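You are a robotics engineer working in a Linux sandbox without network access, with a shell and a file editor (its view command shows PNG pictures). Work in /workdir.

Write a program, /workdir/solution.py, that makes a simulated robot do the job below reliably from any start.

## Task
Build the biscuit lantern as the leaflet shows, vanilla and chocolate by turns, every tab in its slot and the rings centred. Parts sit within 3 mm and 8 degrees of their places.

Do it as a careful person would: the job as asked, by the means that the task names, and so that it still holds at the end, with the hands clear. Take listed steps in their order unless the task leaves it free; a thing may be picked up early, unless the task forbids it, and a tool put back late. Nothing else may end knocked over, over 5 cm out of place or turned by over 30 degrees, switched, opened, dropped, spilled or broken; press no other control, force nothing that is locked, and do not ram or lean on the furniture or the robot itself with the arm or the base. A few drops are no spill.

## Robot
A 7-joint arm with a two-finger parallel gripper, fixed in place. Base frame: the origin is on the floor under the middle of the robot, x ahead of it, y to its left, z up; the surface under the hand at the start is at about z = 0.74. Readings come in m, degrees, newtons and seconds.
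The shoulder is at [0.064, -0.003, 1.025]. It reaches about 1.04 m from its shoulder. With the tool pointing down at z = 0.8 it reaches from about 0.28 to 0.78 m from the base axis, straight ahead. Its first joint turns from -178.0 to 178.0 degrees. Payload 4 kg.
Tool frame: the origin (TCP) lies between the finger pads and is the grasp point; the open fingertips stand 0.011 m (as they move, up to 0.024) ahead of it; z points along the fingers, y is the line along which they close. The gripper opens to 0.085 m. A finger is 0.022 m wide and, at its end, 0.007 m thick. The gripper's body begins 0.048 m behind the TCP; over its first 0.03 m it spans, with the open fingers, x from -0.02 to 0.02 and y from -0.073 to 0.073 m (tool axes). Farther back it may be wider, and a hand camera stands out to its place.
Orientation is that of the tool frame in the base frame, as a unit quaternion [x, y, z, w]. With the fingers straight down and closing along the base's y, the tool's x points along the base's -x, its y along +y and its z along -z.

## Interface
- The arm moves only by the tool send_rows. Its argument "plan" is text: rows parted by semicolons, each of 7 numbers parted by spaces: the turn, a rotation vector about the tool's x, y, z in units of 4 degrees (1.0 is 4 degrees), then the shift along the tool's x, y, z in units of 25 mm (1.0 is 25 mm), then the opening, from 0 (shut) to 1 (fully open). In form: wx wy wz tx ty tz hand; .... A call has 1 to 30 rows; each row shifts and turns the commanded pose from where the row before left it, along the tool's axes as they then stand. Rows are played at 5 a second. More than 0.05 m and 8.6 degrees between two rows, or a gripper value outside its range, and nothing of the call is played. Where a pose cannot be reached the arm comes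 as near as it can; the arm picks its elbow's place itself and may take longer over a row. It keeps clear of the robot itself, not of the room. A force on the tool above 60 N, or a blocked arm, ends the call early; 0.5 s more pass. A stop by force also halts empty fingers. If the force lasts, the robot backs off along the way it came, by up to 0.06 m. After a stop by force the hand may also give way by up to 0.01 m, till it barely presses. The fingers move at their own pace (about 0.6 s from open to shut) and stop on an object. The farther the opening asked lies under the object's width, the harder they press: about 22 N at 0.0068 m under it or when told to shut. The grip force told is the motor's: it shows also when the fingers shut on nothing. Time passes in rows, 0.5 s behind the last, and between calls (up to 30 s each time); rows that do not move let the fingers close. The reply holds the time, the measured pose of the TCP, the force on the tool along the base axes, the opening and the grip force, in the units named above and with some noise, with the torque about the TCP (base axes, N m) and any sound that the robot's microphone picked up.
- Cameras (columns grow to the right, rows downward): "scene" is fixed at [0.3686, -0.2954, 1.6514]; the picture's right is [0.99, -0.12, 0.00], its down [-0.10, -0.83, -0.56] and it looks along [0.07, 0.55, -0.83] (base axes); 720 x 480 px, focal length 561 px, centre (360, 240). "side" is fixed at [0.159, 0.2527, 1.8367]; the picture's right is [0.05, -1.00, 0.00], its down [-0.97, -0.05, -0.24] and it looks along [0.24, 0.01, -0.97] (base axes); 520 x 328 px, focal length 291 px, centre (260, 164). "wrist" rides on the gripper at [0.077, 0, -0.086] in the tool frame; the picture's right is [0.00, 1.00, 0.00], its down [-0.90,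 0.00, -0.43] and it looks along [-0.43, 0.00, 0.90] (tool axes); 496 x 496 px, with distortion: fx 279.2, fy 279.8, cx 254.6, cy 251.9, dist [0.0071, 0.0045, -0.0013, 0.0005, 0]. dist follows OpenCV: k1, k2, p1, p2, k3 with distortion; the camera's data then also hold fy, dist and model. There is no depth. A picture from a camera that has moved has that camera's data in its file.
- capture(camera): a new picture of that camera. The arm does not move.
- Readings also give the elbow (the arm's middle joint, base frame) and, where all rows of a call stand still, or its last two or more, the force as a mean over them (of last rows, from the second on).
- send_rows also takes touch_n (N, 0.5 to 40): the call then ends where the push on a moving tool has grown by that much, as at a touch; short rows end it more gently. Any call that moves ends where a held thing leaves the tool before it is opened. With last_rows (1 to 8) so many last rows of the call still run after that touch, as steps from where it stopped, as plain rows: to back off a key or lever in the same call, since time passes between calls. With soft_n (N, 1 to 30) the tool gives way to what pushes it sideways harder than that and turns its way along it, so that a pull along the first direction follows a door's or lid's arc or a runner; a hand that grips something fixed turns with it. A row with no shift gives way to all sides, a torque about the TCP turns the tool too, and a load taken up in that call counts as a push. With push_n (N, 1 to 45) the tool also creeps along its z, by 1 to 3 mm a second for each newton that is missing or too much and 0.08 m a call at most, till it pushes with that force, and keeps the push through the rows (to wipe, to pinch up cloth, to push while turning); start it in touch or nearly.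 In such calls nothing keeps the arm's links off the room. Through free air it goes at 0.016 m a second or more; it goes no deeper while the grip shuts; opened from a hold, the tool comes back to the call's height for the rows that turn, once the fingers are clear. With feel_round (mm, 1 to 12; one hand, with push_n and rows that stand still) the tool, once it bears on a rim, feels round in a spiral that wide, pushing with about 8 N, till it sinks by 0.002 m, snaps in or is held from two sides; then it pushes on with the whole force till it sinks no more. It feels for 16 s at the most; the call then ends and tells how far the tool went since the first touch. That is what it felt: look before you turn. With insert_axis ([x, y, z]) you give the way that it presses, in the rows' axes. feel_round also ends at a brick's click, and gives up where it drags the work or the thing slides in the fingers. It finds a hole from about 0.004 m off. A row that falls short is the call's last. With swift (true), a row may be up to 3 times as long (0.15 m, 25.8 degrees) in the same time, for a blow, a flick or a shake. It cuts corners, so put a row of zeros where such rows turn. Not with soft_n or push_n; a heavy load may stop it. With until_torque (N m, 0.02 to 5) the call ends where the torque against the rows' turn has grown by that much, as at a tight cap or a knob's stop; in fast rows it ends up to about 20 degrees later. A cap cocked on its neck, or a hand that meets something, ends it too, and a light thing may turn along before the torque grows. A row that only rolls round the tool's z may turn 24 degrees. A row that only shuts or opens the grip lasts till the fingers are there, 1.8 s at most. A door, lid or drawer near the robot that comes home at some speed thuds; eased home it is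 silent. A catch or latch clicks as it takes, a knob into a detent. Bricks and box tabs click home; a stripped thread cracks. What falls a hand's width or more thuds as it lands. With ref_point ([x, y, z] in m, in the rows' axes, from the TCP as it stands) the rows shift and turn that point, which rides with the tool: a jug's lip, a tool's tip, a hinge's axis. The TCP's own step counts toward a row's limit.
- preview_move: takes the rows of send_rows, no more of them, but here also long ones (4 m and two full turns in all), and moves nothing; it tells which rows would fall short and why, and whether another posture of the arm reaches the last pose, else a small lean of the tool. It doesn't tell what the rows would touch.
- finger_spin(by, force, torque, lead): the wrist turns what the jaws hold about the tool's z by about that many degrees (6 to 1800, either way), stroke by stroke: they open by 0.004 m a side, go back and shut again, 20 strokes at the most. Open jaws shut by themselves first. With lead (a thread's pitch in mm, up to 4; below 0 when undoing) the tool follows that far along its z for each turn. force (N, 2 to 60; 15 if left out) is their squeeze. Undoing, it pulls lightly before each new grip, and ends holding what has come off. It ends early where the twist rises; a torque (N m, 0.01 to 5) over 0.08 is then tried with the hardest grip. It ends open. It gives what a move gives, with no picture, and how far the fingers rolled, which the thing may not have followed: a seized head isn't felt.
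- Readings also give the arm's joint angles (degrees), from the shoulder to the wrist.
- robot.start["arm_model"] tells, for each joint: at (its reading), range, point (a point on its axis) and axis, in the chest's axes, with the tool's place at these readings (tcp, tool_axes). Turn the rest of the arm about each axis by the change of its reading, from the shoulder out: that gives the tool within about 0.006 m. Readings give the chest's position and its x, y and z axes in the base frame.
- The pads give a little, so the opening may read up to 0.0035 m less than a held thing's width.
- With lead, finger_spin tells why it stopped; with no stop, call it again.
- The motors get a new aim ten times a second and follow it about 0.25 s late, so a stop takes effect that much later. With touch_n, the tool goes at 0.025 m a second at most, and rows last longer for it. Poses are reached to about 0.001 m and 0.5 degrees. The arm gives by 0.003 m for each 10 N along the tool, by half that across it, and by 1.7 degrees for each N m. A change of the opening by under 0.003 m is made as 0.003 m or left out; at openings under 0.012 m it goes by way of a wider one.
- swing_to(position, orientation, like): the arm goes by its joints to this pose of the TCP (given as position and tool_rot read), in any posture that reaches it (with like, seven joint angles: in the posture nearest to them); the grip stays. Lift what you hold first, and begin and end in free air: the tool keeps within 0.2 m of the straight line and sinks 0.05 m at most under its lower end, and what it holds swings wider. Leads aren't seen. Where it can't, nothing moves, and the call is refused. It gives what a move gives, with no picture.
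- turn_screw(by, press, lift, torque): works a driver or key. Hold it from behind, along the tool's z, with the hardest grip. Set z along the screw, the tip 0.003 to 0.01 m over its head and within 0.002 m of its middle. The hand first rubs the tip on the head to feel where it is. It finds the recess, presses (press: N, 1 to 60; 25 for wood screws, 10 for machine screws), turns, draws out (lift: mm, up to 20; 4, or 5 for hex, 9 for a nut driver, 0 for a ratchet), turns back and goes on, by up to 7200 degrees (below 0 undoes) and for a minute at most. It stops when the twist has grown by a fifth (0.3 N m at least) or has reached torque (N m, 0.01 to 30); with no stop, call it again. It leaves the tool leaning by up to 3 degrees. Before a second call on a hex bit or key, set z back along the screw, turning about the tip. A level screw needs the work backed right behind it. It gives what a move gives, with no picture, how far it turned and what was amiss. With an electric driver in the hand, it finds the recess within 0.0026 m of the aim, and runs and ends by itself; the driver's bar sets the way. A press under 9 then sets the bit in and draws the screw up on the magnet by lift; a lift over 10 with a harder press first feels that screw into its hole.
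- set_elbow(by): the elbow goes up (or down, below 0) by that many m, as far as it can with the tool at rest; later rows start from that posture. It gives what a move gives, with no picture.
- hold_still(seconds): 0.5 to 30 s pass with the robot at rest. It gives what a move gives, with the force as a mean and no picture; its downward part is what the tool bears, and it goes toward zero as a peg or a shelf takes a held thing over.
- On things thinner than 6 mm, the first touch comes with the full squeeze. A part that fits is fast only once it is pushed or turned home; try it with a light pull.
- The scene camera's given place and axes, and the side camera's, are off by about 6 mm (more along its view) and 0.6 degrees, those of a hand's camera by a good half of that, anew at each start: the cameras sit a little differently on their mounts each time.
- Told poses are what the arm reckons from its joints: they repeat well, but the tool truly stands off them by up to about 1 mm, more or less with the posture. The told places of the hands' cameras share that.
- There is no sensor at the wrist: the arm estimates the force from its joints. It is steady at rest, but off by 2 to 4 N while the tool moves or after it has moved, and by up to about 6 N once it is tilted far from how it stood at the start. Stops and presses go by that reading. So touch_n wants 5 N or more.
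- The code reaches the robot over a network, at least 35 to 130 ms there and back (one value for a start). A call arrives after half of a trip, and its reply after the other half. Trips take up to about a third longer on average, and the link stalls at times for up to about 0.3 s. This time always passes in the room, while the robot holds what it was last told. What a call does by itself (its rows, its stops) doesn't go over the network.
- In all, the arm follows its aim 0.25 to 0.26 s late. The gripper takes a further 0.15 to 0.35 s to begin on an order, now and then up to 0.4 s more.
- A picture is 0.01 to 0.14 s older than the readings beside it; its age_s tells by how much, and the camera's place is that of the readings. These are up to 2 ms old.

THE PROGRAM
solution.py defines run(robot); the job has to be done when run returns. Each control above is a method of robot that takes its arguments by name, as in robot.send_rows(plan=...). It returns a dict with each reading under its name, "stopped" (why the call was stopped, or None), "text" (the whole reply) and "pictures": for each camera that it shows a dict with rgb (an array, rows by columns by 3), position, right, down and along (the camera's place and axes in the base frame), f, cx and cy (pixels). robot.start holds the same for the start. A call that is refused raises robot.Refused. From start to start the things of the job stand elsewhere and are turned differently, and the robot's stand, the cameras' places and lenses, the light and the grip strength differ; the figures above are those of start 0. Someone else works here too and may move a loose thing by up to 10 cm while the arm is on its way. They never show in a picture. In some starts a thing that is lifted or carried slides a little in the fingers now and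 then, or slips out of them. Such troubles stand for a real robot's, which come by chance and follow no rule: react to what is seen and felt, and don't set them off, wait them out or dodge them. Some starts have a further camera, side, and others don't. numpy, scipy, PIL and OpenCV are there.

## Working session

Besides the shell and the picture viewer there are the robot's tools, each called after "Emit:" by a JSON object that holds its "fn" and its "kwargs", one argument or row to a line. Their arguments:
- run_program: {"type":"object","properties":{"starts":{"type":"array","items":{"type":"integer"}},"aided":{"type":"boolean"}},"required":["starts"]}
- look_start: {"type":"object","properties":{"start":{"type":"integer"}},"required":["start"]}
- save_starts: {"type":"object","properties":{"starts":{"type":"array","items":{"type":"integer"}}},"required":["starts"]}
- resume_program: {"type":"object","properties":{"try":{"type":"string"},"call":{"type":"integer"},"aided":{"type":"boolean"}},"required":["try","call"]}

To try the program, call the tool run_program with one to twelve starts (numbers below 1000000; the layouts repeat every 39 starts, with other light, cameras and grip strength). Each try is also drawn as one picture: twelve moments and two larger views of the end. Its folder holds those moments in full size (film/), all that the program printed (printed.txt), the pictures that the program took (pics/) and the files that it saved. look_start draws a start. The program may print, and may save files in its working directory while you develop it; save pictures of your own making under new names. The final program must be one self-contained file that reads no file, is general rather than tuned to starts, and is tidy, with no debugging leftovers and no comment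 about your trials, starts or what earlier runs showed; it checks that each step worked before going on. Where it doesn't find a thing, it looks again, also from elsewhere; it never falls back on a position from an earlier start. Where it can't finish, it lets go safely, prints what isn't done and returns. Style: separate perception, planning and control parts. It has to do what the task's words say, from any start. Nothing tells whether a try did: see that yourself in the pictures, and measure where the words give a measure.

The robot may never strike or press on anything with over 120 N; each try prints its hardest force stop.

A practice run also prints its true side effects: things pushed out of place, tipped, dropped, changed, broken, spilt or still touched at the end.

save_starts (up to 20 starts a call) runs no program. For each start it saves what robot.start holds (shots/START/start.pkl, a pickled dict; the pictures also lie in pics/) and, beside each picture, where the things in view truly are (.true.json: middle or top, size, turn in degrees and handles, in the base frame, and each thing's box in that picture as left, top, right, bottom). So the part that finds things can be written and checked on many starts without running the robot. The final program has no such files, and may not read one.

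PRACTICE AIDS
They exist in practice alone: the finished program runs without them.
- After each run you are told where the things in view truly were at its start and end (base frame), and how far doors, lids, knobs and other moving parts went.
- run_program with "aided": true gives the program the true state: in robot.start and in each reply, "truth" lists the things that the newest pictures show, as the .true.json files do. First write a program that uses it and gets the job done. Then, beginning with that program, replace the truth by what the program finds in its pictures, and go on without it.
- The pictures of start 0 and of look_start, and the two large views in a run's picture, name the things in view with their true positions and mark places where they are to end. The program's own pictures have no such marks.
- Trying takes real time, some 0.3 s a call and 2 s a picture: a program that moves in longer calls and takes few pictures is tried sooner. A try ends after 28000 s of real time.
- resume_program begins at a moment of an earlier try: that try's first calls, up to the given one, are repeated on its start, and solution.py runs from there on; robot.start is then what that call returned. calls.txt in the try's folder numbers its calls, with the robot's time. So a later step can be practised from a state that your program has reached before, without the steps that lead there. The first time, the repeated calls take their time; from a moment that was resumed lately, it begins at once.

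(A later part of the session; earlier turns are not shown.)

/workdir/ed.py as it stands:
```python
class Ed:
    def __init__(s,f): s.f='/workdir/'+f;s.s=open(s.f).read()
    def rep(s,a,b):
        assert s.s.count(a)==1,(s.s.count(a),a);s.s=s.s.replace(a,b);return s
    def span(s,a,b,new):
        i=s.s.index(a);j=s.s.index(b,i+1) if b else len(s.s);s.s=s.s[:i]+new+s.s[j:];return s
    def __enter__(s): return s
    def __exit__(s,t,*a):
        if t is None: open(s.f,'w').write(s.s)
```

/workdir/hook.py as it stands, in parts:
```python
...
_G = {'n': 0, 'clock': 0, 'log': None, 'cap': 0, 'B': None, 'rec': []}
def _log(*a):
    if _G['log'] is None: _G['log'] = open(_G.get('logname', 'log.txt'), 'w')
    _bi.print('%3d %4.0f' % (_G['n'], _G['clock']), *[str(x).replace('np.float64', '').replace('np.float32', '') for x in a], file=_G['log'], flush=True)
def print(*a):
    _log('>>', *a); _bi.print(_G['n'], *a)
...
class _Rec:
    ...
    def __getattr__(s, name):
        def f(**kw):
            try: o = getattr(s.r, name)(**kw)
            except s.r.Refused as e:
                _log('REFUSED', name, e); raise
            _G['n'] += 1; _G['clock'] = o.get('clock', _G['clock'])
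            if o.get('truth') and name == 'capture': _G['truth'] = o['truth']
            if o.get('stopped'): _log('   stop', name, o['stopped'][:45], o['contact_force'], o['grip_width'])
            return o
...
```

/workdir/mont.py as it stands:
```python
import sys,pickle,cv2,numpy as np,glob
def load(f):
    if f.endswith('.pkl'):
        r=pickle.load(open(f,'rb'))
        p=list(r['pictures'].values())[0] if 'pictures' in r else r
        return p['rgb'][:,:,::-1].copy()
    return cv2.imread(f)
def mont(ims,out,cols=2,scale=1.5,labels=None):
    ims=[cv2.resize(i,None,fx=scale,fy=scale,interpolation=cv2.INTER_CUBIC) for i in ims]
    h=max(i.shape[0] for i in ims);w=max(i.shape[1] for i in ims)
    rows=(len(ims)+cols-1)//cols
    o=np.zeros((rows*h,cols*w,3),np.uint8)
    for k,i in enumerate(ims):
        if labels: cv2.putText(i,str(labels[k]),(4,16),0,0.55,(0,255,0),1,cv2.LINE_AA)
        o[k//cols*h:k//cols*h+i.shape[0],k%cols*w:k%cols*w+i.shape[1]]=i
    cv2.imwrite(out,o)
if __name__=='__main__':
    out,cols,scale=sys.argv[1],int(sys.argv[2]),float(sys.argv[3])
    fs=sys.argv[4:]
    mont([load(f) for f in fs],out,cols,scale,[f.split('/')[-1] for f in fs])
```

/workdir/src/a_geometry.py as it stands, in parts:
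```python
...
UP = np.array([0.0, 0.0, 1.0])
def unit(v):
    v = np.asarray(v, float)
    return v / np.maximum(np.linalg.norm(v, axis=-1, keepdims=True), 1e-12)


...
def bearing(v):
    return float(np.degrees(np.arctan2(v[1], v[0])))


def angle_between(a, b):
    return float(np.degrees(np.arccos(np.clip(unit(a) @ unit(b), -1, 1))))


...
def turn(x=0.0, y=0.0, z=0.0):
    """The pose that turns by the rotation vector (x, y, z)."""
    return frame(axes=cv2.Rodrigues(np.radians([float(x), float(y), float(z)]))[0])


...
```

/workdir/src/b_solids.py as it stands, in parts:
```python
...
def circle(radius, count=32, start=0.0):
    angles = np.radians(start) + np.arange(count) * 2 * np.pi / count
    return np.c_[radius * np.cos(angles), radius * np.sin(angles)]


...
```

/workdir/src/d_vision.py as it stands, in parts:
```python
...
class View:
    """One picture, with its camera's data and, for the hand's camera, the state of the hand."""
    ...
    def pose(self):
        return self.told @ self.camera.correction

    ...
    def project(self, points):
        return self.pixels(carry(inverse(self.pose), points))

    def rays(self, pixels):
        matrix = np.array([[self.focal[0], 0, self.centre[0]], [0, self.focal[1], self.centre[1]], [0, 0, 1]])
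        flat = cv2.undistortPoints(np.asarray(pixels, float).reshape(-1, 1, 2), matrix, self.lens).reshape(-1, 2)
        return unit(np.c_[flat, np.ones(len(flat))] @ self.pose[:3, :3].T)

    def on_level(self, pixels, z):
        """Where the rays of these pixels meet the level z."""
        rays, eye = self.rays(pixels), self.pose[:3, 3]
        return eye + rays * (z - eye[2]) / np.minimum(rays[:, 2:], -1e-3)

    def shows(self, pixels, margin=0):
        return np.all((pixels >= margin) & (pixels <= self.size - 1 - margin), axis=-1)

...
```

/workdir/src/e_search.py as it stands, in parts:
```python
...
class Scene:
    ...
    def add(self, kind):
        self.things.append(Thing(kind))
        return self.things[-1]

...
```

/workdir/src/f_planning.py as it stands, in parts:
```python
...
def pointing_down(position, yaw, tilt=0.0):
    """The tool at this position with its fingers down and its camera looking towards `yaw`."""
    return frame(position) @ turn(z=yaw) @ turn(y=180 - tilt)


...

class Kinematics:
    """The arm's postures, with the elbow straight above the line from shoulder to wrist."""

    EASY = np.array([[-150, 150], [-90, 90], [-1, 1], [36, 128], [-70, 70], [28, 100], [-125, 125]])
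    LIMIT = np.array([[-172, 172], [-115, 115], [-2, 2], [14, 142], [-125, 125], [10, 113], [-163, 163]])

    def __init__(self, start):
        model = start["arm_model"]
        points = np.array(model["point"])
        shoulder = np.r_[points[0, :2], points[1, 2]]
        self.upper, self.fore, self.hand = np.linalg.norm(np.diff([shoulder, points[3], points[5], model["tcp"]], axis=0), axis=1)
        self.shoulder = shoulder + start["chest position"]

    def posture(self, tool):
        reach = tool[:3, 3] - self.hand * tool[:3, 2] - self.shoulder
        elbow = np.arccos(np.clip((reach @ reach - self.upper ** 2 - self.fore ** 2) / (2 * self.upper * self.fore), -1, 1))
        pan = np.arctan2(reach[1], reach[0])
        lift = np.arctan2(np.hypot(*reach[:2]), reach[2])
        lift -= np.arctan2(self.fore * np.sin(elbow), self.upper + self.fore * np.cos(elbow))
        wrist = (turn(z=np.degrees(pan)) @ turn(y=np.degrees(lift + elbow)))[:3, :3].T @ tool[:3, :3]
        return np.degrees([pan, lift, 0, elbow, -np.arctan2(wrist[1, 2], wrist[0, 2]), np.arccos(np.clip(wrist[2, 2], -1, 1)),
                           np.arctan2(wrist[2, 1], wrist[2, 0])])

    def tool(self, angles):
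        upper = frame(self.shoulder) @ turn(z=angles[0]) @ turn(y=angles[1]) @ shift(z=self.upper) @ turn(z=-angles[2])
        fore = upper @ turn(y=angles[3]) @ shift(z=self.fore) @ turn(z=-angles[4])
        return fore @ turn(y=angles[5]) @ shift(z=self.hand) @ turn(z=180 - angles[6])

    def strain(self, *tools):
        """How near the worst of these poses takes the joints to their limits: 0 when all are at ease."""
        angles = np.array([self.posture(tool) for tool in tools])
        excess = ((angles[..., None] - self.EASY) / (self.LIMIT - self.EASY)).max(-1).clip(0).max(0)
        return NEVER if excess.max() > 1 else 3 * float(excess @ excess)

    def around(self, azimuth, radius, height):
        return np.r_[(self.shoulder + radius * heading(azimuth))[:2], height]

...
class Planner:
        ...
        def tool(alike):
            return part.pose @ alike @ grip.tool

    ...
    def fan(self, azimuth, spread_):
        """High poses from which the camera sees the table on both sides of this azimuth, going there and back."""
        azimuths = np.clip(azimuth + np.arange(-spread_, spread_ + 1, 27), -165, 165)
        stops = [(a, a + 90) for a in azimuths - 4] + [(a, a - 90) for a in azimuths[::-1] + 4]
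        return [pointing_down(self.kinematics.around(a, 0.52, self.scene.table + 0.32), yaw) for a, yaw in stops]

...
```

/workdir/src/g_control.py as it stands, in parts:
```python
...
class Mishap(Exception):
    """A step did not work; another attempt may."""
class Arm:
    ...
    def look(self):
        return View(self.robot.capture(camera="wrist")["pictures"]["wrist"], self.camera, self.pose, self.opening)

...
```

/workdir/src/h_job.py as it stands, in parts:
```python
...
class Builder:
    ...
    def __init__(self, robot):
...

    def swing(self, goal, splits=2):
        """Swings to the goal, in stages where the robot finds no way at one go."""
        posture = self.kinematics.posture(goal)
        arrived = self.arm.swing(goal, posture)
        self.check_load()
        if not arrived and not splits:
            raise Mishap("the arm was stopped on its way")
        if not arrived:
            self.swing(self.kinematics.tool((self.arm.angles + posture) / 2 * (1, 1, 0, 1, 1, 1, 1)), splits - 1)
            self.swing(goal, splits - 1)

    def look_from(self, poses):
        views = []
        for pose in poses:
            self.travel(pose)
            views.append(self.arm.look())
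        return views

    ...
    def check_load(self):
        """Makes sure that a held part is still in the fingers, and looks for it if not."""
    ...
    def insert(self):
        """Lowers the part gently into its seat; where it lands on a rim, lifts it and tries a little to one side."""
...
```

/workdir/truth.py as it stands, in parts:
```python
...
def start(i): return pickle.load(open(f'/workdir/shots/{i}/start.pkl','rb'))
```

```bash
cd /workdir && sed -n '/^def build/,$p' solution.py; cat runs/014_start4/printed.txt | head -120; grep -v "track\|route\|settle" runs/014_start4/log.txt | sed -n '1,140p' | cut -c1-170
```

```text
def build(self):
    self.survey(); self.seats = leaflet_steps(self.scene); arm = self.arm; S = self.scene
    def g(o, extra=0):
        arm.asked = o; arm._send([np.zeros(6)]*(1+extra))
    for k, w in ((7, None), (1, None), (13, None), (9, None), (12, None), (0, None), (8, None), (19, None)):
        seat = self.seats[k]
        if k > 7: seat = Seat(seat.kind, S.base, shift(z=.02))
        try:
            move = self.choose(seat, []); part = move.part; views = []
            arm.grip(move.grip.approach_opening)
            self.travel(self.planner.lookout(move.pick, arm.opening)); self.confirm(part, views)
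            self.travel(backed(move.pick, HOVER)); self.confirm(part, views)
        except Mishap as m:
            print(m); continue
        hover = backed(move.pick, HOVER)
        arm.settle(hover, hover, (1.5 * MM, 0.6 * MM), 4 * MM * hover[:3, 1]); arm.feel(move.pick, 6 * MM)
        W = move.grip.width; arm.look()
        for d in (2, 1, 0.5, 0, -0.5, -1, -1.5, -2, -1, 0, -2.5, -3, -2, -1):
            g(min(W+6*MM, FULL_OPENING)); g(W+d*MM); a = (arm.opening, arm.squeeze); g(W+d*MM, 5)
            _log('  W %.1f d %.1f: open %.2f f %.1f | open %.2f f %.1f' % (W*1e3, d, (a[0]-W)*1e3, a[1], (arm.opening-W)*1e3, arm.squeeze))
            if d in (-1, -2, -3): arm.look()
        g(move.grip.approach_opening); arm.line(hover); arm.look()
Builder.build = build
  2    0  base True [469.8  82.  754.9] y-119.6 t0.0 [(0.86, 0.94), (0.33, 0.51), (0.3, 0.43)]
 25   44  base True [469.3 100.2 764. ] y-120.2 t0.0 [(0.69, 0.7), (0.24, 0.39), (0.2, 0.24)]
 25   44  calib True [0.5 0.4 -1.6 0.1 -0.2 0.2] [469.4  99.8 764. ] y-120.0 t0.0
 25   44  rack True [ 455.8 -170.7  739.9] y-88.9 t0.0
 36   86  calib True [1.4 0.7 -1.6 0.2 -0.3 0.2] [469.5  99.8 763.5] y-120.0 t0.0
 36   86  rack True [ 455.7 -170.6  739.8] y-88.9 t0.0
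 36   86  find roof [367.  356.8 763.7] y117.5 t0.0 [(0.71, 0.87), (0.17, 0.24)] 1.5s
 36   86  find finial [ 286.5 -134.9  766.7] y-23.7 t0.0 [(0.7, 0.76), (0.34, 0.38)] 2.0s
 36   86  find candle [314.7 -78.4 749.3] y108.7 t0.0 [(0.36, 0.34), (0.55, 0.73), (0.42, 0.44)] 6.0s
 36   86  find largest ring [536.2 308.3 760.3] y38.2 t0.0 [(0.8, 0.88), (0.8, 0.89), (0.36, 0.38)] 2.2s
 36   86  find large ring [614.1 429.1 760. ] y117.9 t0.0 [(0.26, 0.3), (0.66, 0.73), (0.59, 0.61)] 4.0s
 36   86  find middle ring [440.8 491.6 760.5] y-26.1 t0.0 [(0.78, 0.91), (0.78, 0.91), (0.49, 0.51)] 2.9s
 36   86  find small ring [329.9 495.5 760.2] y137.4 t0.0 [(0.61, 0.64), (0.68, 0.73), (0.37, 0.48)] 3.5s
 36   86  find smallest ring [516.9 395.3 760.6] y-90.5 t0.0 [(0.53, 0.56), (0.68, 0.86), (0.68, 0.86)] 3.4s
 36   86 CHOOSE roof [367.  356.8 763.7] y117.5 t0.0 w46 cost 0.6 lean 0/0 [108   0  31 -81] [ 113    0   42 -105]  0.4s
 43  127  feel True [0.1 0.2 0.3 -0.1 0.1 0.2]
 47  131   W 45.8 d 2.0: open 2.10 f 0.0 | open 2.10 f 0.0
 50  135   W 45.8 d 1.0: open 1.50 f 0.1 | open 1.50 f 0.1
 53  139   W 45.8 d 0.5: open 0.10 f 0.1 | open 0.10 f 0.1
 56  144   W 45.8 d 0.0: open 0.10 f 0.1 | open 0.10 f 0.1
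 59  148   W 45.8 d -0.5: open -0.20 f 1.1 | open -0.20 f 1.0
 62  152   W 45.8 d -1.0: open -0.20 f 0.0 | open -0.20 f 0.1
 66  156   W 45.8 d -1.5: open -0.70 f 2.7 | open -0.70 f 2.6
 68  160    stop send_rows stopped in row 1: the held thing left the too [-0.1, -2.2, 1.2] 0.0448
 69  161   W 45.8 d -2.0: open -1.00 f 3.3 | open -1.00 f 3.3
 73  165   W 45.8 d -1.0: open -1.00 f 0.7 | open -1.00 f 1.6
 77  169   W 45.8 d 0.0: open 0.10 f 0.0 | open 0.10 f 0.0
 80  173   W 45.8 d -2.5: open -1.00 f 6.4 | open -1.00 f 5.6
 83  177   W 45.8 d -3.0: open -1.30 f 9.2 | open -1.30 f 9.5
 87  181   W 45.8 d -2.0: open -1.00 f 2.5 | open -1.00 f 1.8
 91  186   W 45.8 d -1.0: open -0.70 f 0.8 | open -0.70 f 0.9
 95  188 CHOOSE vanilla window [552.7 -83.7 761.9] y-88.9 t0.0 w7 cost 0.0 lean 0/0 [ 92   0  49 100] [116   0  37  74]  0.3s
103  207  feel True [0.3 -0.1 -0.1 -0.1 0.1 -0.3]
107  212   W 6.5 d 2.0: open 1.60 f 0.0 | open 1.60 f 0.1
110  216   W 6.5 d 1.0: open 1.60 f 0.0 | open 1.60 f 0.2
113  219   W 6.5 d 0.5: open -0.10 f 0.8 | open -0.10 f 1.3
116  224   W 6.5 d 0.0: open 0.20 f 0.0 | open 0.20 f 0.0
119  228   W 6.5 d -0.5: open -0.10 f 1.9 | open -0.10 f 1.8
122  232   W 6.5 d -1.0: open -0.10 f 5.4 | open -0.10 f 5.1
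126  236   W 6.5 d -1.5: open -0.10 f 6.3 | open -0.10 f 6.6
129  240   W 6.5 d -2.0: open -0.10 f 7.1 | open -0.10 f 7.4
133  244   W 6.5 d -1.0: open -0.10 f 1.2 | open -0.10 f 1.6
137  249   W 6.5 d 0.0: open 0.20 f 0.1 | open 0.20 f 0.0
140  253   W 6.5 d -2.5: open -0.60 f 37.3 | open -0.90 f 36.4
143  258   W 6.5 d -3.0: open -0.90 f 37.1 | open -0.90 f 36.9
147  262   W 6.5 d -2.0: open -0.90 f 6.3 | open -0.90 f 7.0
151  266   W 6.5 d -1.0: open -0.60 f 0.0 | open -0.60 f 0.1
155  269 CHOOSE chocolate leaf [ 421.1 -256.3  761.8] y-88.9 t0.0 w34 cost 0.6 lean 0/0 [106   0  35  36] [ 109    0   36 -103]  0.7s
163  282  feel True [0.4 0.0 -0.4 -0.1 0.1 0.1]
167  287   W 34.0 d 2.0: open 2.10 f 0.0 | open 2.10 f 0.1
170  290   W 34.0 d 1.0: open 0.70 f 0.0 | open 0.70 f 0.1
173  294   W 34.0 d 0.5: open 0.70 f 0.0 | open 0.70 f 0.1
176  298   W 34.0 d 0.0: open -0.10 f 0.3 | open -0.10 f 0.1
179  302   W 34.0 d -0.5: open -0.10 f 0.1 | open -0.10 f 0.0
182  306   W 34.0 d -1.0: open -0.10 f 2.3 | open -0.10 f 1.7
186  310    stop send_rows stopped in row 3: the held thing left the too [-0.1, 0.2, 0.6] 0.0423
186  310   W 34.0 d -1.5: open -2.10 f 33.3 | open 8.30 f 0.1
189  314   W 34.0 d -2.0: open -1.50 f 0.0 | open -1.50 f 0.2
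193  318   W 34.0 d -1.0: open -0.70 f 0.0 | open -0.70 f 0.0
197  322   W 34.0 d 0.0: open 0.40 f 0.0 | open 0.40 f 0.1
200  326   W 34.0 d -2.5: open -2.10 f 2.3 | open -2.10 f 2.1
203  330   W 34.0 d -3.0: open -2.10 f 3.3 | open -2.10 f 3.1
207  334   W 34.0 d -2.0: open -2.10 f 1.2 | open -2.10 f 1.3
211  339   W 34.0 d -1.0: open -1.20 f 0.0 | open -1.20 f 0.1
215  341 CHOOSE large ring [614.1 429.1 760. ] y117.9 t0.0 w70 cost 0.6 lean 0/0 [34  0 74 35] [110   0  33 -13]  1.2s
223  356  feel True [-0.5 0.2 -0.4 -0.2 0.0 -0.1]
227  360   W 69.7 d 2.0: open 2.35 f 0.1 | open 2.35 f 0.0
230  364   W 69.7 d 1.0: open 1.15 f 0.1 | open 1.15 f 0.2
233  368   W 69.7 d 0.5: open 0.65 f 1.8 | open 0.65 f 1.0
236  372   W 69.7 d 0.0: open 0.65 f 0.5 | open 0.65 f 0.3
239  376   W 69.7 d -0.5: open 0.35 f 2.1 | open 0.35 f 2.2
242  381   W 69.7 d -1.0: open 0.35 f 3.5 | open 0.35 f 2.2
245  384    stop send_rows stopped in row 1: the held thing left the too [2.6, -0.9, -0.6] 0.068
246  386   W 69.7 d -1.5: open -1.65 f 0.1 | open -1.65 f 0.0
249  390   W 69.7 d -2.0: open -1.65 f 0.1 | open -1.65 f 0.1
253  395   W 69.7 d -1.0: open -0.45 f 0.1 | open -0.45 f 0.1
257  399   W 69.7 d 0.0: open 0.35 f 0.1 | open 0.35 f 0.0
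260  403   W 69.7 d -2.5: open -2.15 f 1.3 | open -2.15 f 1.1
263  407   W 69.7 d -3.0: open -2.45 f 2.3 | open -2.45 f 2.6
267  412   W 69.7 d -2.0: open -1.65 f 0.1 | open -1.65 f 0.1
271  416   W 69.7 d -1.0: open -0.45 f 0.1 | open -0.45 f 0.1
275  419 CHOOSE smallest ring [516.9 395.3 760.6] y-90.5 t0.0 w29 cost 1.2 lean 0/0 [69  0 55 26] [110   0  34 -13]  2.4s
282  431  feel True [-0.2 -0.2 0.0 -0.0 -0.0 0.0]
286  436   W 29.0 d 2.0: open 2.06 f 0.0 | open 2.06 f 0.1
289  440   W 29.0 d 1.0: open 0.96 f 0.0 | open 0.96 f 0.1
292  444   W 29.0 d 0.5: open 0.96 f 1.9 | open 0.96 f 1.9
295  447   W 29.0 d 0.0: open 0.66 f 3.1 | open 0.66 f 3.4
298  451   W 29.0 d -0.5: open 0.66 f 3.5 | open 0.66 f 3.1
301  456   W 29.0 d -1.0: open 0.66 f 5.0 | open 0.66 f 4.5
305  460   W 29.0 d -1.5: open 0.66 f 6.4 | open 0.66 f 7.1
308  464   W 29.0 d -2.0: open 0.66 f 9.9 | open 0.66 f 9.8
312  469   W 29.0 d -1.0: open 0.66 f 5.1 | open 0.66 f 5.1
316  473   W 29.0 d 0.0: open 0.96 f 1.5 | open 0.96 f 0.8
319  477   W 29.0 d -2.5: open 0.06 f 13.6 | open 0.06 f 13.0
322  482   W 29.0 d -3.0: open 0.06 f 14.1 | open 0.06 f 14.4
326  486   W 29.0 d -2.0: open 0.66 f 11.0 | open 0.66 f 10.9
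330  490   W 29.0 d -1.0: open 0.66 f 5.5 | open 0.66 f 5.1
334  493 CHOOSE candle [314.7 -78.4 749.3] y108.7 t0.0 w36 cost 2.0 lean 8/8 [132   9  25  22] [112 -15  31 -84]  4.0s
342  509  feel True [-0.4 0.3 -0.6 -0.2 0.1 0.1]
346  514   W 36.5 d 2.0: open 1.90 f 0.1 | open 1.90 f 0.1
349  517   W 36.5 d 1.0: open 0.70 f 0.1 | open 0.70 f 0.1
352  522   W 36.5 d 0.5: open 0.70 f 0.1 | open 0.70 f 0.1
355  526   W 36.5 d 0.0: open -0.10 f 0.4 | open -0.10 f 0.1
358  529   W 36.5 d -0.5: open -0.10 f 0.0 | open -0.10 f 0.1
361  533   W 36.5 d -1.0: open -0.10 f 2.2 | open -0.10 f 2.7
365  538   W 36.5 d -1.5: open -0.10 f 3.7 | open -0.10 f 3.1
368  542   W 36.5 d -2.0: open -0.10 f 17.1 | open -0.10 f 17.2
372  546   W 36.5 d -1.0: open -0.10 f 2.7 | open -0.10 f 1.8
376  550   W 36.5 d 0.0: open -0.10 f 0.9 | open -0.10 f 0.5
379  554   W 36.5 d -2.5: open -0.10 f 17.5 | open -0.10 f 17.2
382  558   W 36.5 d -3.0: open -0.10 f 17.4 | open -0.10 f 17.1
386  563   W 36.5 d -2.0: open -0.10 f 17.1 | open -0.10 f 17.1
390  567   W 36.5 d -1.0: open -0.10 f 2.3 | open -0.10 f 2.5
394  570 CHOOSE largest ring [536.2 308.3 760.3] y38.2 t0.0 w80 cost 1.2 lean 0/0 [ 79   0  48 -17] [110   0  32 -13]  2.2s
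402  584  feel True [0.1 0.1 0.1 -0.0 0.1 0.2]
406  588   W 80.4 d 2.0: open 4.66 f 0.2 | open 4.66 f 0.1
409  592   W 80.4 d 1.0: open 1.56 f 0.2 | open 1.56 f 0.1
412  596   W 80.4 d 0.5: open 0.76 f 0.1 | open 0.76 f 0.3
415  600   W 80.4 d 0.0: open 0.46 f 1.5 | open 0.46 f 2.1
418  604   W 80.4 d -0.5: open 0.46 f 1.5 | open 0.46 f 1.7
421  608   W 80.4 d -1.0: open 0.46 f 3.4 | open 0.46 f 4.5
425  612    stop send_rows stopped in row 3: the held thing left the too [0.1, -0.3, -0.4] 0.0851
425  612   W 80.4 d -1.5: open -0.34 f 14.1 | open 4.66 f 0.1
428  616   W 80.4 d -2.0: open -1.24 f 0.0 | open -1.24 f 0.0
432  619   W 80.4 d -1.0: open -0.04 f 0.1 | open -0.04 f 0.0
436  623   W 80.4 d 0.0: open -0.04 f 0.0 | open -0.04 f 0.1
439  628   W 80.4 d -2.5: open -1.74 f 1.7 | open -1.74 f 1.6
442  632   W 80.4 d -3.0: open -2.04 f 3.7 | open -2.04 f 3.8
446  636   W 80.4 d -2.0: open -1.74 f 1.5 | open -1.74 f 1.3
450  640   W 80.4 d -1.0: open -1.24 f 0.1 | open -1.24 f 0.0
454  642 CHOOSE finial [ 286.5 -134.9  766.7] y-23.7 t0.0 w7 cost 0.6 lean 8/8 [130   1  31   4] [100  -2  50 -10]  0.2s
462  654  feel True [-0.2 0.6 -0.1 -0.0 -0.0 0.2]
466  659   W 6.5 d 2.0: open 2.70 f 0.1 | open 2.70 f 0.1
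469  663   W 6.5 d 1.0: open 1.90 f 0.1 | open 1.90 f 0.0
472  667   W 6.5 d 0.5: open -0.10 f 0.1 | open -0.10 f 0.0
475  671   W 6.5 d 0.0: open 0.80 f 0.0 | open 0.80 f 0.1
478  675   W 6.5 d -0.5: open -0.10 f 0.0 | open -0.10 f 0.1
481  680   W 6.5 d -1.0: open -0.60 f 3.9 | open -0.60 f 3.7
485  684   W 6.5 d -1.5: open -0.60 f 18.7 | open -0.60 f 18.5
488  689   W 6.5 d -2.0: open -0.60 f 38.2 | open -0.60 f 38.1
```

```bash
cd /workdir && export OMP_NUM_THREADS=1 && cat > /tmp/m.py <<'E'
import sys; sys.path.insert(0,'/workdir')
from dev import *
ims=[];lab=[]
for n in range(39):
    s=pickle.load(open('shots/%d/start.pkl'%n,'rb'));P=s['pictures'];K=Kinematics(s)
    v=View(P['scene']);px=v.project(np.array([[0.06,0.15,0.74]]))[0]
    print(n,np.array(P['scene']['position']).round(2),np.array(P['side']['position']).round(2) if 'side' in P else '-',K.shoulder.round(3),v.shows(px))
    if 'side' in P and len(ims)<6:
        ims.append(np.ascontiguousarray(P['side']['rgb'][:,:,::-1]));lab.append(str(n))
mont(ims,'v/a.png',3,0.85,lab)
E
python3 /tmp/m.py; grep -n "REFUSED\|swing\|stop" runs/013_start2/log.txt | head -12 | cut -c1-260; grep -n "swing" runs/013_start4/log.txt runs/013_start1/log.txt runs/014_start4/log.txt| head | cut -c1-200
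```

```text
0 [ 0.37 -0.3   1.65] [0.16 0.25 1.84] [0.06  0.    1.025] True
1 [-0.37  0.47  1.54] [0.48 0.02 1.79] [ 0.06  -0.     1.025] True
2 [ 0.67 -0.33  1.55] [ 0.25 -0.06  2.15] [0.06  0.    1.025] True
3 [-0.72  0.56  1.75] [-0.07  0.43  1.82] [0.06  0.    1.025] True
4 [-0.01  0.6   1.59] [0.09 0.18 2.14] [ 0.06  -0.     1.025] True
5 [-0.08  0.52  1.49] [0.72 0.07 1.74] [0.06  0.    1.025] True
6 [ 0.7  -0.72  1.58] [0.42 0.01 1.83] [0.06  0.    1.025] True
7 [-0.67  0.8   1.71] [0.15 0.01 2.15] [0.06  0.    1.025] True
8 [ 0.4  -0.3   1.67] [0.3  0.29 1.85] [0.06  0.    1.025] True
9 [ 0.53 -0.41  1.49] [0.05 0.1  2.15] [ 0.06  -0.     1.025] True
10 [-0.15 -0.64  1.38] [ 0.75 -0.26  2.13] [0.06  0.    1.025] True
11 [-0.86  0.53  1.56] [-0.25  0.3   2.09] [ 0.06  -0.     1.025] True
12 [ 0.73 -0.24  1.51] [0.06 0.29 1.89] [0.06  0.    1.025] True
13 [0.33 0.86 1.42] [ 0.57 -0.02  1.85] [0.06  0.    1.025] True
14 [0.44 0.87 1.47] [ 0.6  -0.13  1.81] [ 0.06  -0.     1.025] True
15 [ 0.04 -0.69  1.37] [ 0.6  -0.19  2.15] [ 0.06  -0.     1.025] True
16 [-0.08  1.1   2.05] [ 0.28 -0.39  1.78] [0.06  0.    1.025] True
17 [ 0.3  -0.33  1.54] [0.24 0.22 1.83] [ 0.06  -0.     1.025] True
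18 [0.12 0.74 1.94] [0.54 0.22 1.81] [ 0.06  -0.     1.025] True
19 [-0.02  0.82  1.78] [ 0.22 -0.37  1.8 ] [0.06  0.    1.025] True
20 [0.13 0.65 1.55] [ 0.4  -0.37  2.17] [0.06  0.    1.025] True
21 [0.06 0.62 1.52] [0.44 0.06 1.84] [0.06  0.    1.025] True
22 [-0.04 -0.56  1.52] [ 0.62 -0.06  1.82] [0.06  0.    1.025] True
23 [ 0.9  -0.5   1.66] [0.34 0.22 1.83] [ 0.06  -0.     1.025] True
24 [-0.43  0.42  1.53] [0.24 0.1  1.8 ] [ 0.06  -0.     1.025] True
25 [-0.18  0.96  1.68] [0.08 0.06 2.2 ] [ 0.06  -0.     1.025] True
26 [ 0.62 -0.4   2.  ] [-0.03  0.1   2.19] [0.06  0.    1.025] True
27 [ 0.9  -0.64  1.6 ] [0.18 0.24 1.83] [0.06  0.    1.025] True
28 [-0.21 -1.4   1.76] [-0.    0.02  2.15] [ 0.06  -0.     1.025] True
29 [-0.31  0.46  1.63] [ 0.49 -0.18  2.2 ] [0.06  0.    1.025] True
30 [-0.12  0.87  1.82] [ 0.2  -0.16  1.77] [0.06  0.    1.025] True
31 [-0.25  0.59  1.64] [0.31 0.15 1.83] [0.06  0.    1.025] True
32 [-0.15 -0.95  1.55] [-0.05 -0.1   2.14] [ 0.06  -0.     1.025] True
33 [-0.11  0.89  1.82] [0.17 0.2  1.82] [0.06  0.    1.025] True
34 [ 0.67 -0.38  1.45] [ 0.29 -0.01  1.79] [0.06  0.    1.025] True
35 [-0.47  0.51  1.48] [-0.18  0.38  2.12] [ 0.06  -0.     1.025] True
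36 [ 0.04 -0.45  1.72] [ 0.45 -0.16  2.23] [0.06  0.    1.025] True
37 [ 0.12 -0.88  1.77] [0.29 0.2  1.84] [0.06  0.    1.025] True
38 [ 0.21 -0.55  1.52] [ 0.06 -0.11  2.14] [ 0.06  -0.     1.025] True
2: 15   24 REFUSED swing_to it found no way there; nothing moved
3: 15   24  swing False [ 94.3  29.4  -0.6  64.6   0.3  86.  -90.4] [102.66  29.36   0.    64.66   0.    85.98  90.  ]
4: 15   24 REFUSED swing_to it found no way there; nothing moved
5: 15   24  swing False [ 94.3  29.4  -0.6  64.6   0.3  86.  -90.4] [102.66  29.36   0.    64.66   0.    85.98  90.  ]
6: 16   27    stop send_rows stopped in row 10: the arm was blocked (arm n [-0.4, 0.9, -0.7] 0.0853
7: 16   27 >> Not done: the arm was stopped on its way. Not in place: all parts.
runs/013_start4/log.txt:206:281  549  swing True [-69.3  29.2   4.1  65.   -2.2  85.7 -88.3] [-71.25  29.37   0.    64.75  -0.    85.88 -90.  ]
runs/013_start4/log.txt:207:282  550  swing True [-69.2  29.2   4.1  65.   -2.2  85.7 -88.3] [-71.25  29.37   0.    64.75  -0.    85.88 -90.  ]
runs/013_start4/log.txt:220:378  748  swing True [96.1 29.4 -4.6 64.8  2.5 85.7 88.2] [98.75 29.37  0.   64.75  0.   85.88 90.  ]
runs/013_start4/log.txt:227:419  836  swing True [96.2 29.3 -4.5 65.   2.4 85.6 88.5] [98.75 29.37  0.   64.75  0.   85.88 90.  ]
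runs/013_start4/log.txt:234:460  919  swing True [96.3 29.4 -4.3 64.7  2.2 85.8 88.4] [98.75 29.37  0.   64.75  0.   85.88 90.  ]
runs/013_start4/log.txt:246:492  990  swing True [ 56.   21.7  -4.4 104.6  19.7  47.6 107.4] [ 59.66  21.57   0.   104.66  17.65  47.44 109.07]
runs/013_start1/log.txt:2: 13   24 REFUSED swing_to it found no way there; nothing moved
runs/013_start1/log.txt:3: 13   24  swing False [ 73.   29.5  -0.1  64.5   0.   86.2 -89.8] [100.2   29.37   0.    64.67  -0.    85.96 -90.  ]
runs/013_start1/log.txt:4: 13   24 REFUSED swing_to it found no way there; nothing moved
runs/013_start1/log.txt:5: 13   24  swing False [ 73.   29.5  -0.1  64.5   0.   86.2 -89.8] [100.2   29.37   0.    64.67  -0.    85.96 -90.  ]
```

View /workdir/v/a.png

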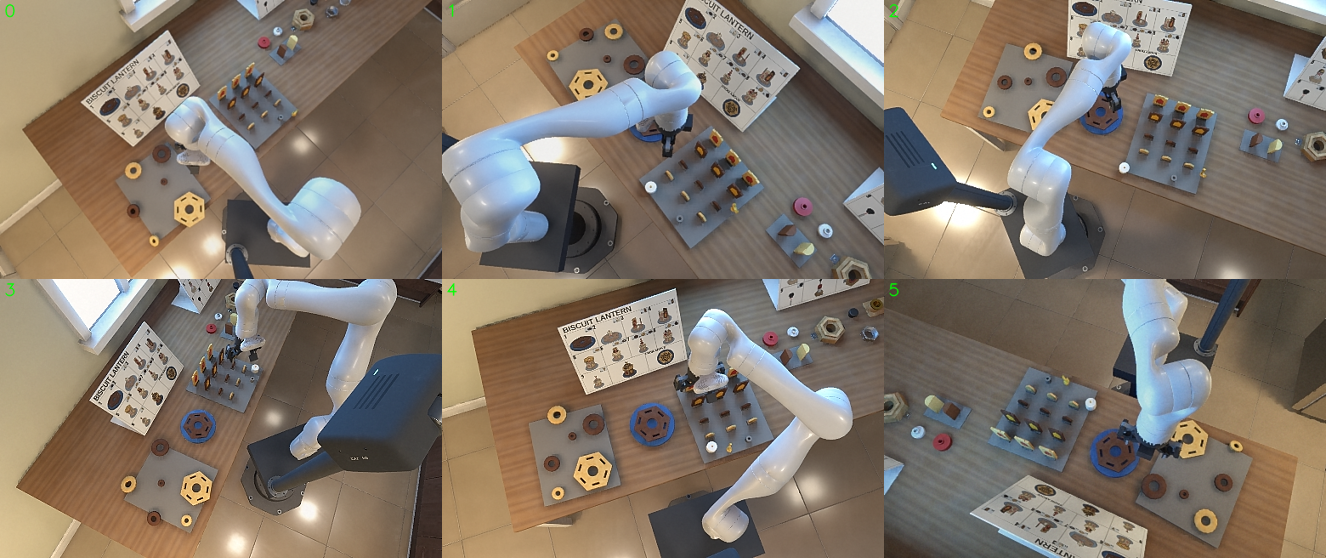

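```bash
cd /workdir && export OMP_NUM_THREADS=1 && cat > /tmp/m.py <<'E'
import sys; sys.path.insert(0,'/workdir')
from dev import *
obs={0:(235,247),2:(1005-884,203),3:(280,485-279),5:(1207-884,348-279)}
A=[];b=[]
for n,px in obs.items():
    s=pickle.load(open('shots/%d/start.pkl'%n,'rb'));v=View(s['pictures']['side'])
    r=v.rays(np.array([px])/0.85)[0];e=v.pose[:3,3];M=np.eye(3)-np.outer(r,r);A.append(M);b.append(M@e)
    print(n,v.on_level(np.array([px])/0.85,0.74))
print(np.linalg.lstsq(np.vstack(A),np.concatenate(b),rcond=None)[0])
# azimuths of the left tray parts
import json
L=json.load(open('layouts.json'));print(type(L), (list(L.items())[0] if isinstance(L,dict) else L[0]).__repr__()[:600])
E
python3 /tmp/m.py; sed -n 1,12p runs/013_start1/log.txt | cut -c1-200; cat runs/013_start2/calls.txt | tail -5 | cut -c1-250
```

```text
0 [[-0.03   0.184  0.74 ]]
2 [[-0.044  0.176  0.74 ]]
3 [[-0.061  0.151  0.74 ]]
5 [[-0.067  0.181  0.74 ]]
[-0.042  0.174  0.77 ]
<class 'dict'> ('0', [[0.3217, 0.3289, 1.013], 46.26878862901112])
  2    0  base True [394.4 401.2 767.3] y165.1 t0.0 [(0.83, 0.93), (0.28, 0.53), (0.22, 0.48)]
 13   24 REFUSED swing_to it found no way there; nothing moved
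 13   24  swing False [ 73.   29.5  -0.1  64.5   0.   86.2 -89.8] [100.2   29.37   0.    64.67  -0.    85.96 -90.  ]
 13   24 REFUSED swing_to it found no way there; nothing moved
 13   24  swing False [ 73.   29.5  -0.1  64.5   0.   86.2 -89.8] [100.2   29.37   0.    64.67  -0.    85.96 -90.  ]
 15   29 REFUSED swing_to it found no way there; nothing moved
 15   29  swing False [ 95.2  29.9  -9.3  64.3   4.9  86.2 -93.4] [108.2   29.37   0.    64.67   0.    85.96  90.  ]
 15   29 REFUSED swing_to it found no way there; nothing moved
 15   29  swing False [ 95.2  29.9  -9.3  64.3   4.9  86.2 -93.4] [108.2   29.37   0.    64.67   0.    85.96  90.  ]
 26   55  base True [402.1 401.2 773.9] y-134.3 t0.0 [(0.57, 0.58), (0.26, 0.46), (0.2, 0.37)]
 26   55  calib True [2.3 -3.1 5.5 0.3 0.1 0.3] [401.4 403.5 764. ] y-135.0 t0.0
 26   55  rack True [613.7 206.8 739.8] y-47.4 t0.0
13 22.0 s capture
14 24.0 s swing_to
15 24.1 s capture
16 26.8 s send_rows
17 28.0 s send_rows
```

```bash
cd /workdir && export OMP_NUM_THREADS=1 && cat > /tmp/m.py <<'E'
import sys; sys.path.insert(0,'/workdir')
from dev import *
ims=[];lab=[]
for n,c in ((28,'scene'),(7,'scene'),(16,'scene'),(2,'side'),(3,'side'),(35,'side')):
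    s=pickle.load(open('shots/%d/start.pkl'%n,'rb'));v=View(s['pictures'][c]);im=np.ascontiguousarray((255*(v.rgb[:,:,::-1]/255)**.7).astype(np.uint8))
    for z in np.arange(0.74,1.8,0.1):
        p=v.project(np.array([[-0.045,0.175,z]]))[0];cv2.circle(im,tuple(p.round().astype(int).tolist()),2,(0,255,0) if abs(z-1.34)>.01 else (0,0,255),-1)
    ims.append(cv2.resize(im,(460,int(460*im.shape[0]/im.shape[1]))));lab.append(str(n))
mont(ims,'v/a.png',3,1,lab)
out=[]
for n in range(39):
    T={}
    for f in glob.glob('shots/%d/**/*.true.json'%n,recursive=True):
        import json
        t=json.load(open(f));t=t['things'] if isinstance(t,dict) else t
        for x in t:
            if 'centre' in x and ('ring bis' in x['name'] or 'roof bis' in x['name']): T[x['name'][:7]]=(round(bearing(np.array(x['centre'])-[.06,0,0])),round(float(np.hypot(x['centre'][0]-.06,x['centre'][1])),2))
    out.append((max(v[0] for v in T.values()) if T else 0,n,T))
for o in sorted(out,key=lambda o:-o[0])[:8]: print(o)
E
python3 /tmp/m.py
```

```text
(90, 3, {'roof bi': (90, 0.5), 'largest': (69, 0.64), 'large r': (81, 0.78)})
(90, 12, {'roof bi': (90, 0.57), 'largest': (75, 0.75), 'large r': (81, 0.83)})
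(90, 35, {'roof bi': (90, 0.47), 'largest': (71, 0.64), 'large r': (80, 0.75)})
(89, 11, {'roof bi': (89, 0.52), 'largest': (77, 0.63), 'large r': (85, 0.8)})
(88, 6, {'roof bi': (88, 0.46), 'largest': (71, 0.64), 'large r': (81, 0.77)})
(87, 26, {'roof bi': (87, 0.48), 'largest': (71, 0.59), 'large r': (84, 0.74)})
(85, 7, {'roof bi': (85, 0.47), 'largest': (69, 0.61), 'large r': (83, 0.75)})
(82, 0, {'roof bi': (82, 0.38), 'largest': (61, 0.59), 'large r': (72, 0.66)})
```

View /workdir/v/a.png

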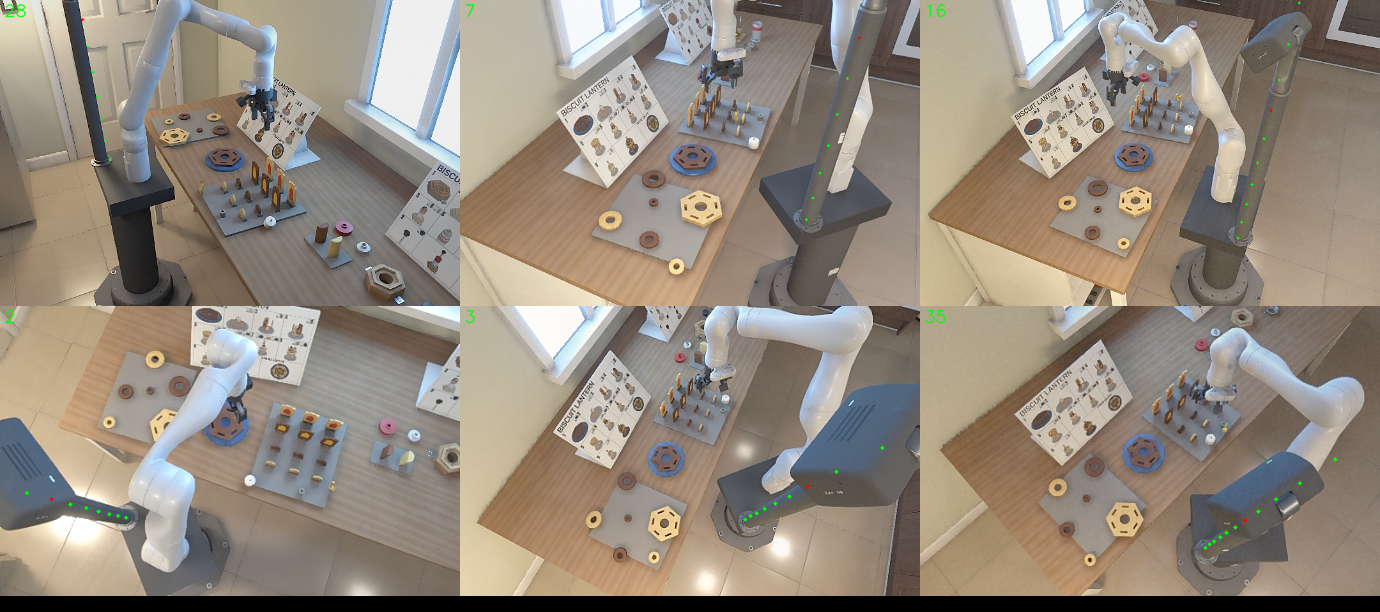

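```bash
cd /workdir && export OMP_NUM_THREADS=1 && cat > /tmp/e.py <<'E'
import sys; sys.path.insert(0,'/workdir')
from ed import Ed
with Ed('src/f_planning.py') as e:
    e.span('class Kinematics:', '    def __init__(self, start):', '''class Kinematics:
    """The arm's postures. The elbow stands above the line from shoulder to wrist, unless it must shun the robot's mast."""

    EASY = np.array([[-150, 150], [-90, 90], [-15, 15], [36, 128], [-70, 70], [28, 100], [-125, 125]])
    LIMIT = np.array([[-172, 172], [-115, 115], [-65, 65], [14, 142], [-125, 125], [10, 113], [-163, 163]])
    MAST = np.array([-0.105, 0.175])

''')
    e.span('    def posture(self, tool):', '    def tool(self, angles):', '''    def elbow(self, reach):
        """The pan and lift (radians) that put the elbow within the forearm's length of the wrist, clear of the mast."""
        along = (reach @ reach + self.upper ** 2 - self.fore ** 2) / (2 * self.upper)
        for pan in np.arctan2(reach[1], reach[0]) - np.radians(np.arange(0, 90, 2)):
            ahead = reach[0] * np.cos(pan) + reach[1] * np.sin(pan)
            lift = np.arctan2(ahead, reach[2]) - np.arccos(min(along / np.hypot(ahead, reach[2]), 1))
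            joint = self.upper * np.sin(lift) * np.array([np.cos(pan), np.sin(pan)])
            if pan < 1 or np.linalg.norm(np.linspace(joint, reach[:2], 7) - self.MAST, axis=1).min() > 0.13 and pan < 1.52:
                break
        return pan, lift

    def posture(self, tool):
        reach = tool[:3, 3] - self.hand * tool[:3, 2] - self.shoulder
        pan, lift = np.degrees(self.elbow(reach))
        upper = turn(z=pan) @ turn(y=lift)
        fore = unit(reach @ upper[:3, :3] - self.upper * UP)
        swivel, bend = -bearing(fore), angle_between(fore, UP)
        wrist = (upper @ turn(z=-swivel) @ turn(y=bend))[:3, :3].T @ tool[:3, :3]
        return np.array([pan, lift, swivel, bend, -bearing(wrist[:, 2]), angle_between(wrist[:, 2], UP), bearing(wrist[2])])

''')
    e.rep("np.clip(azimuth + np.arange(-spread_, spread_ + 1, 27), -165, 165)", "np.unique(np.clip(azimuth + np.arange(-spread_, spread_ + 1, 27), -120, 92))")
with Ed('src/h_job.py') as e:
    e.span('    def swing(self, goal, splits=2):', '    def look_from', '''    def swing(self, goal):
        arrived = self.arm.swing(goal, self.kinematics.posture(goal))
        self.check_load()
        if not arrived:
            raise Mishap("the arm was stopped on its way")

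''')
    e.rep('''        views = []
        for pose in fan:
            self.swing(pose)
            views.append(self.arm.look())
        return views
''','''        return [self.arm.look() for pose in fan if self.arm.swing(pose, self.kinematics.posture(pose))]
''')
with Ed('hook.py') as e:
    e.rep("            if o.get('stopped'): _log('   stop', name, o['stopped'][:45], o['contact_force'], o['grip_width'])",
"""            if o.get('stopped'): _log('   stop', name, o['stopped'][:75], o['contact_force'], o['grip_width'], o['grasp_force'])
            for k in o:
                if k not in _G.setdefault('keys', set()) or 'sound' in k: _G['keys'].add(k); k not in s.start and k not in ('text', 'truth') and _log('   key', k, str(o[k])[:80])""")
E
python3 /tmp/e.py && cat > /tmp/k.py <<'E'
import sys; sys.path.insert(0,'/workdir')
from dev import *
import time
K=Kinematics(pickle.load(open('shots/4/start.pkl','rb')))
for az in (0,80,86,90,96,104,112):
  for r,z in ((0.36,.78),(0.5,.78),(0.52,1.06),(0.7,.78),(.8,.78)):
    T=pointing_down(K.around(az,r,z),az+40,10);q=K.posture(T);print(az,r,z,q.round(0),np.abs(K.tool(q)-T).max().round(4),round(K.strain(T),1))
t=time.time();[K.posture(pointing_down(K.around(30,.5,.8),0)) for _ in range(1000)];print(time.time()-t)
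E
python3 /tmp/k.py
```

```text
0 0.36 0.78 [  -6.   32.   -0.  130.  -32.   14. -103.] 0.0 2.0
0 0.5 0.78 [  -4.   41.   -0.  103.  -14.   29. -123.] 0.0 0.0
0 0.52 1.06 [  -4.   24.    0.   75.   -7.   75. -134.] 0.0 0.2
0 0.7 0.78 [  -3.   63.    0.   52.   -8.   58. -133.] 0.0 0.1
0 0.8 0.78 [  -3.   85.   -1.    0.   -6.   87. -137.] 0.0266 inf
80 0.36 0.78 [  74.   32.    0.  130.  -32.   14. -103.] 0.0 2.0
80 0.5 0.78 [  76.   41.    0.  103.  -14.   29. -123.] 0.0 0.0
80 0.52 1.06 [  76.   24.    0.   75.   -7.   75. -134.] 0.0 0.2
80 0.7 0.78 [  77.   63.    0.   52.   -8.   58. -133.] 0.0 0.1
80 0.8 0.78 [  77.   85.   28.    0.  -35.   87. -137.] 0.0259 inf
86 0.36 0.78 [  80.   32.    0.  130.  -32.   14. -103.] 0.0 2.0
86 0.5 0.78 [  82.   41.   -0.  103.  -14.   29. -123.] 0.0 0.0
86 0.52 1.06 [  80.   24.   -3.   75.   -6.   74. -135.] 0.0 0.2
86 0.7 0.78 [  83.   63.   -0.   52.   -8.   58. -133.] 0.0 0.1
86 0.8 0.78 [  83.   85.   42.    0.  -49.   87. -137.] 0.0264 inf
90 0.36 0.78 [  84.   32.   -0.  130.  -32.   14. -103.] 0.0 2.0
90 0.5 0.78 [  86.   41.    0.  103.  -14.   29. -123.] 0.0 0.0
90 0.52 1.06 [  80.   24.  -10.   75.   -3.   74. -138.] 0.0 0.3
90 0.7 0.78 [  87.   63.   -0.   52.   -8.   58. -133.] 0.0 0.1
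90 0.8 0.78 [  85.   85.  -90.    4.   83.   87. -140.] 0.0272 inf
96 0.36 0.78 [  84.   32.   -8.  130.  -14.   12. -120.] 0.0 2.5
96 0.5 0.78 [  86.   42.   -9.  103.   -2.   28. -134.] 0.0 0.2
96 0.52 1.06 [  80.   25.  -19.   75.    2.   74. -141.] 0.0 0.6
96 0.7 0.78 [  87.   64.  -16.   52.    9.   58. -142.] 0.0 0.6
96 0.8 0.78 [  85.   85.  -90.   18.   83.   86. -147.] 0.0346 inf
104 0.36 0.78 [  84.   33.  -19.  130.   15.   12. -149.] 0.0 3.7
104 0.5 0.78 [  86.   43.  -21.  103.   16.   29. -150.] 0.0 1.3
104 0.52 1.06 [  80.   26.  -33.   75.    8.   75. -147.] 0.0 1.3
104 0.7 0.78 [  87.   68.  -40.   52.   34.   62. -154.] 0.0 2.5
104 0.8 0.78 [  85.   85.  -90.   34.   83.   85. -155.] 0.0531 inf
112 0.36 0.78 [ 78.  37. -39. 130.  54.  19. 172.] 0.0 inf
112 0.5 0.78 [  86.   46.  -34.  103.   33.   33. -165.] 0.0 inf
112 0.52 1.06 [  80.   29.  -48.   75.   17.   76. -153.] 0.0 3.0
112 0.7 0.78 [  87.   83.  -86.   52.   79.   81. -167.] 0.0 inf
112 0.8 0.78 [  85.   85.  -90.   48.   83.   84. -162.] 0.0718 inf
0.11433982849121094
```

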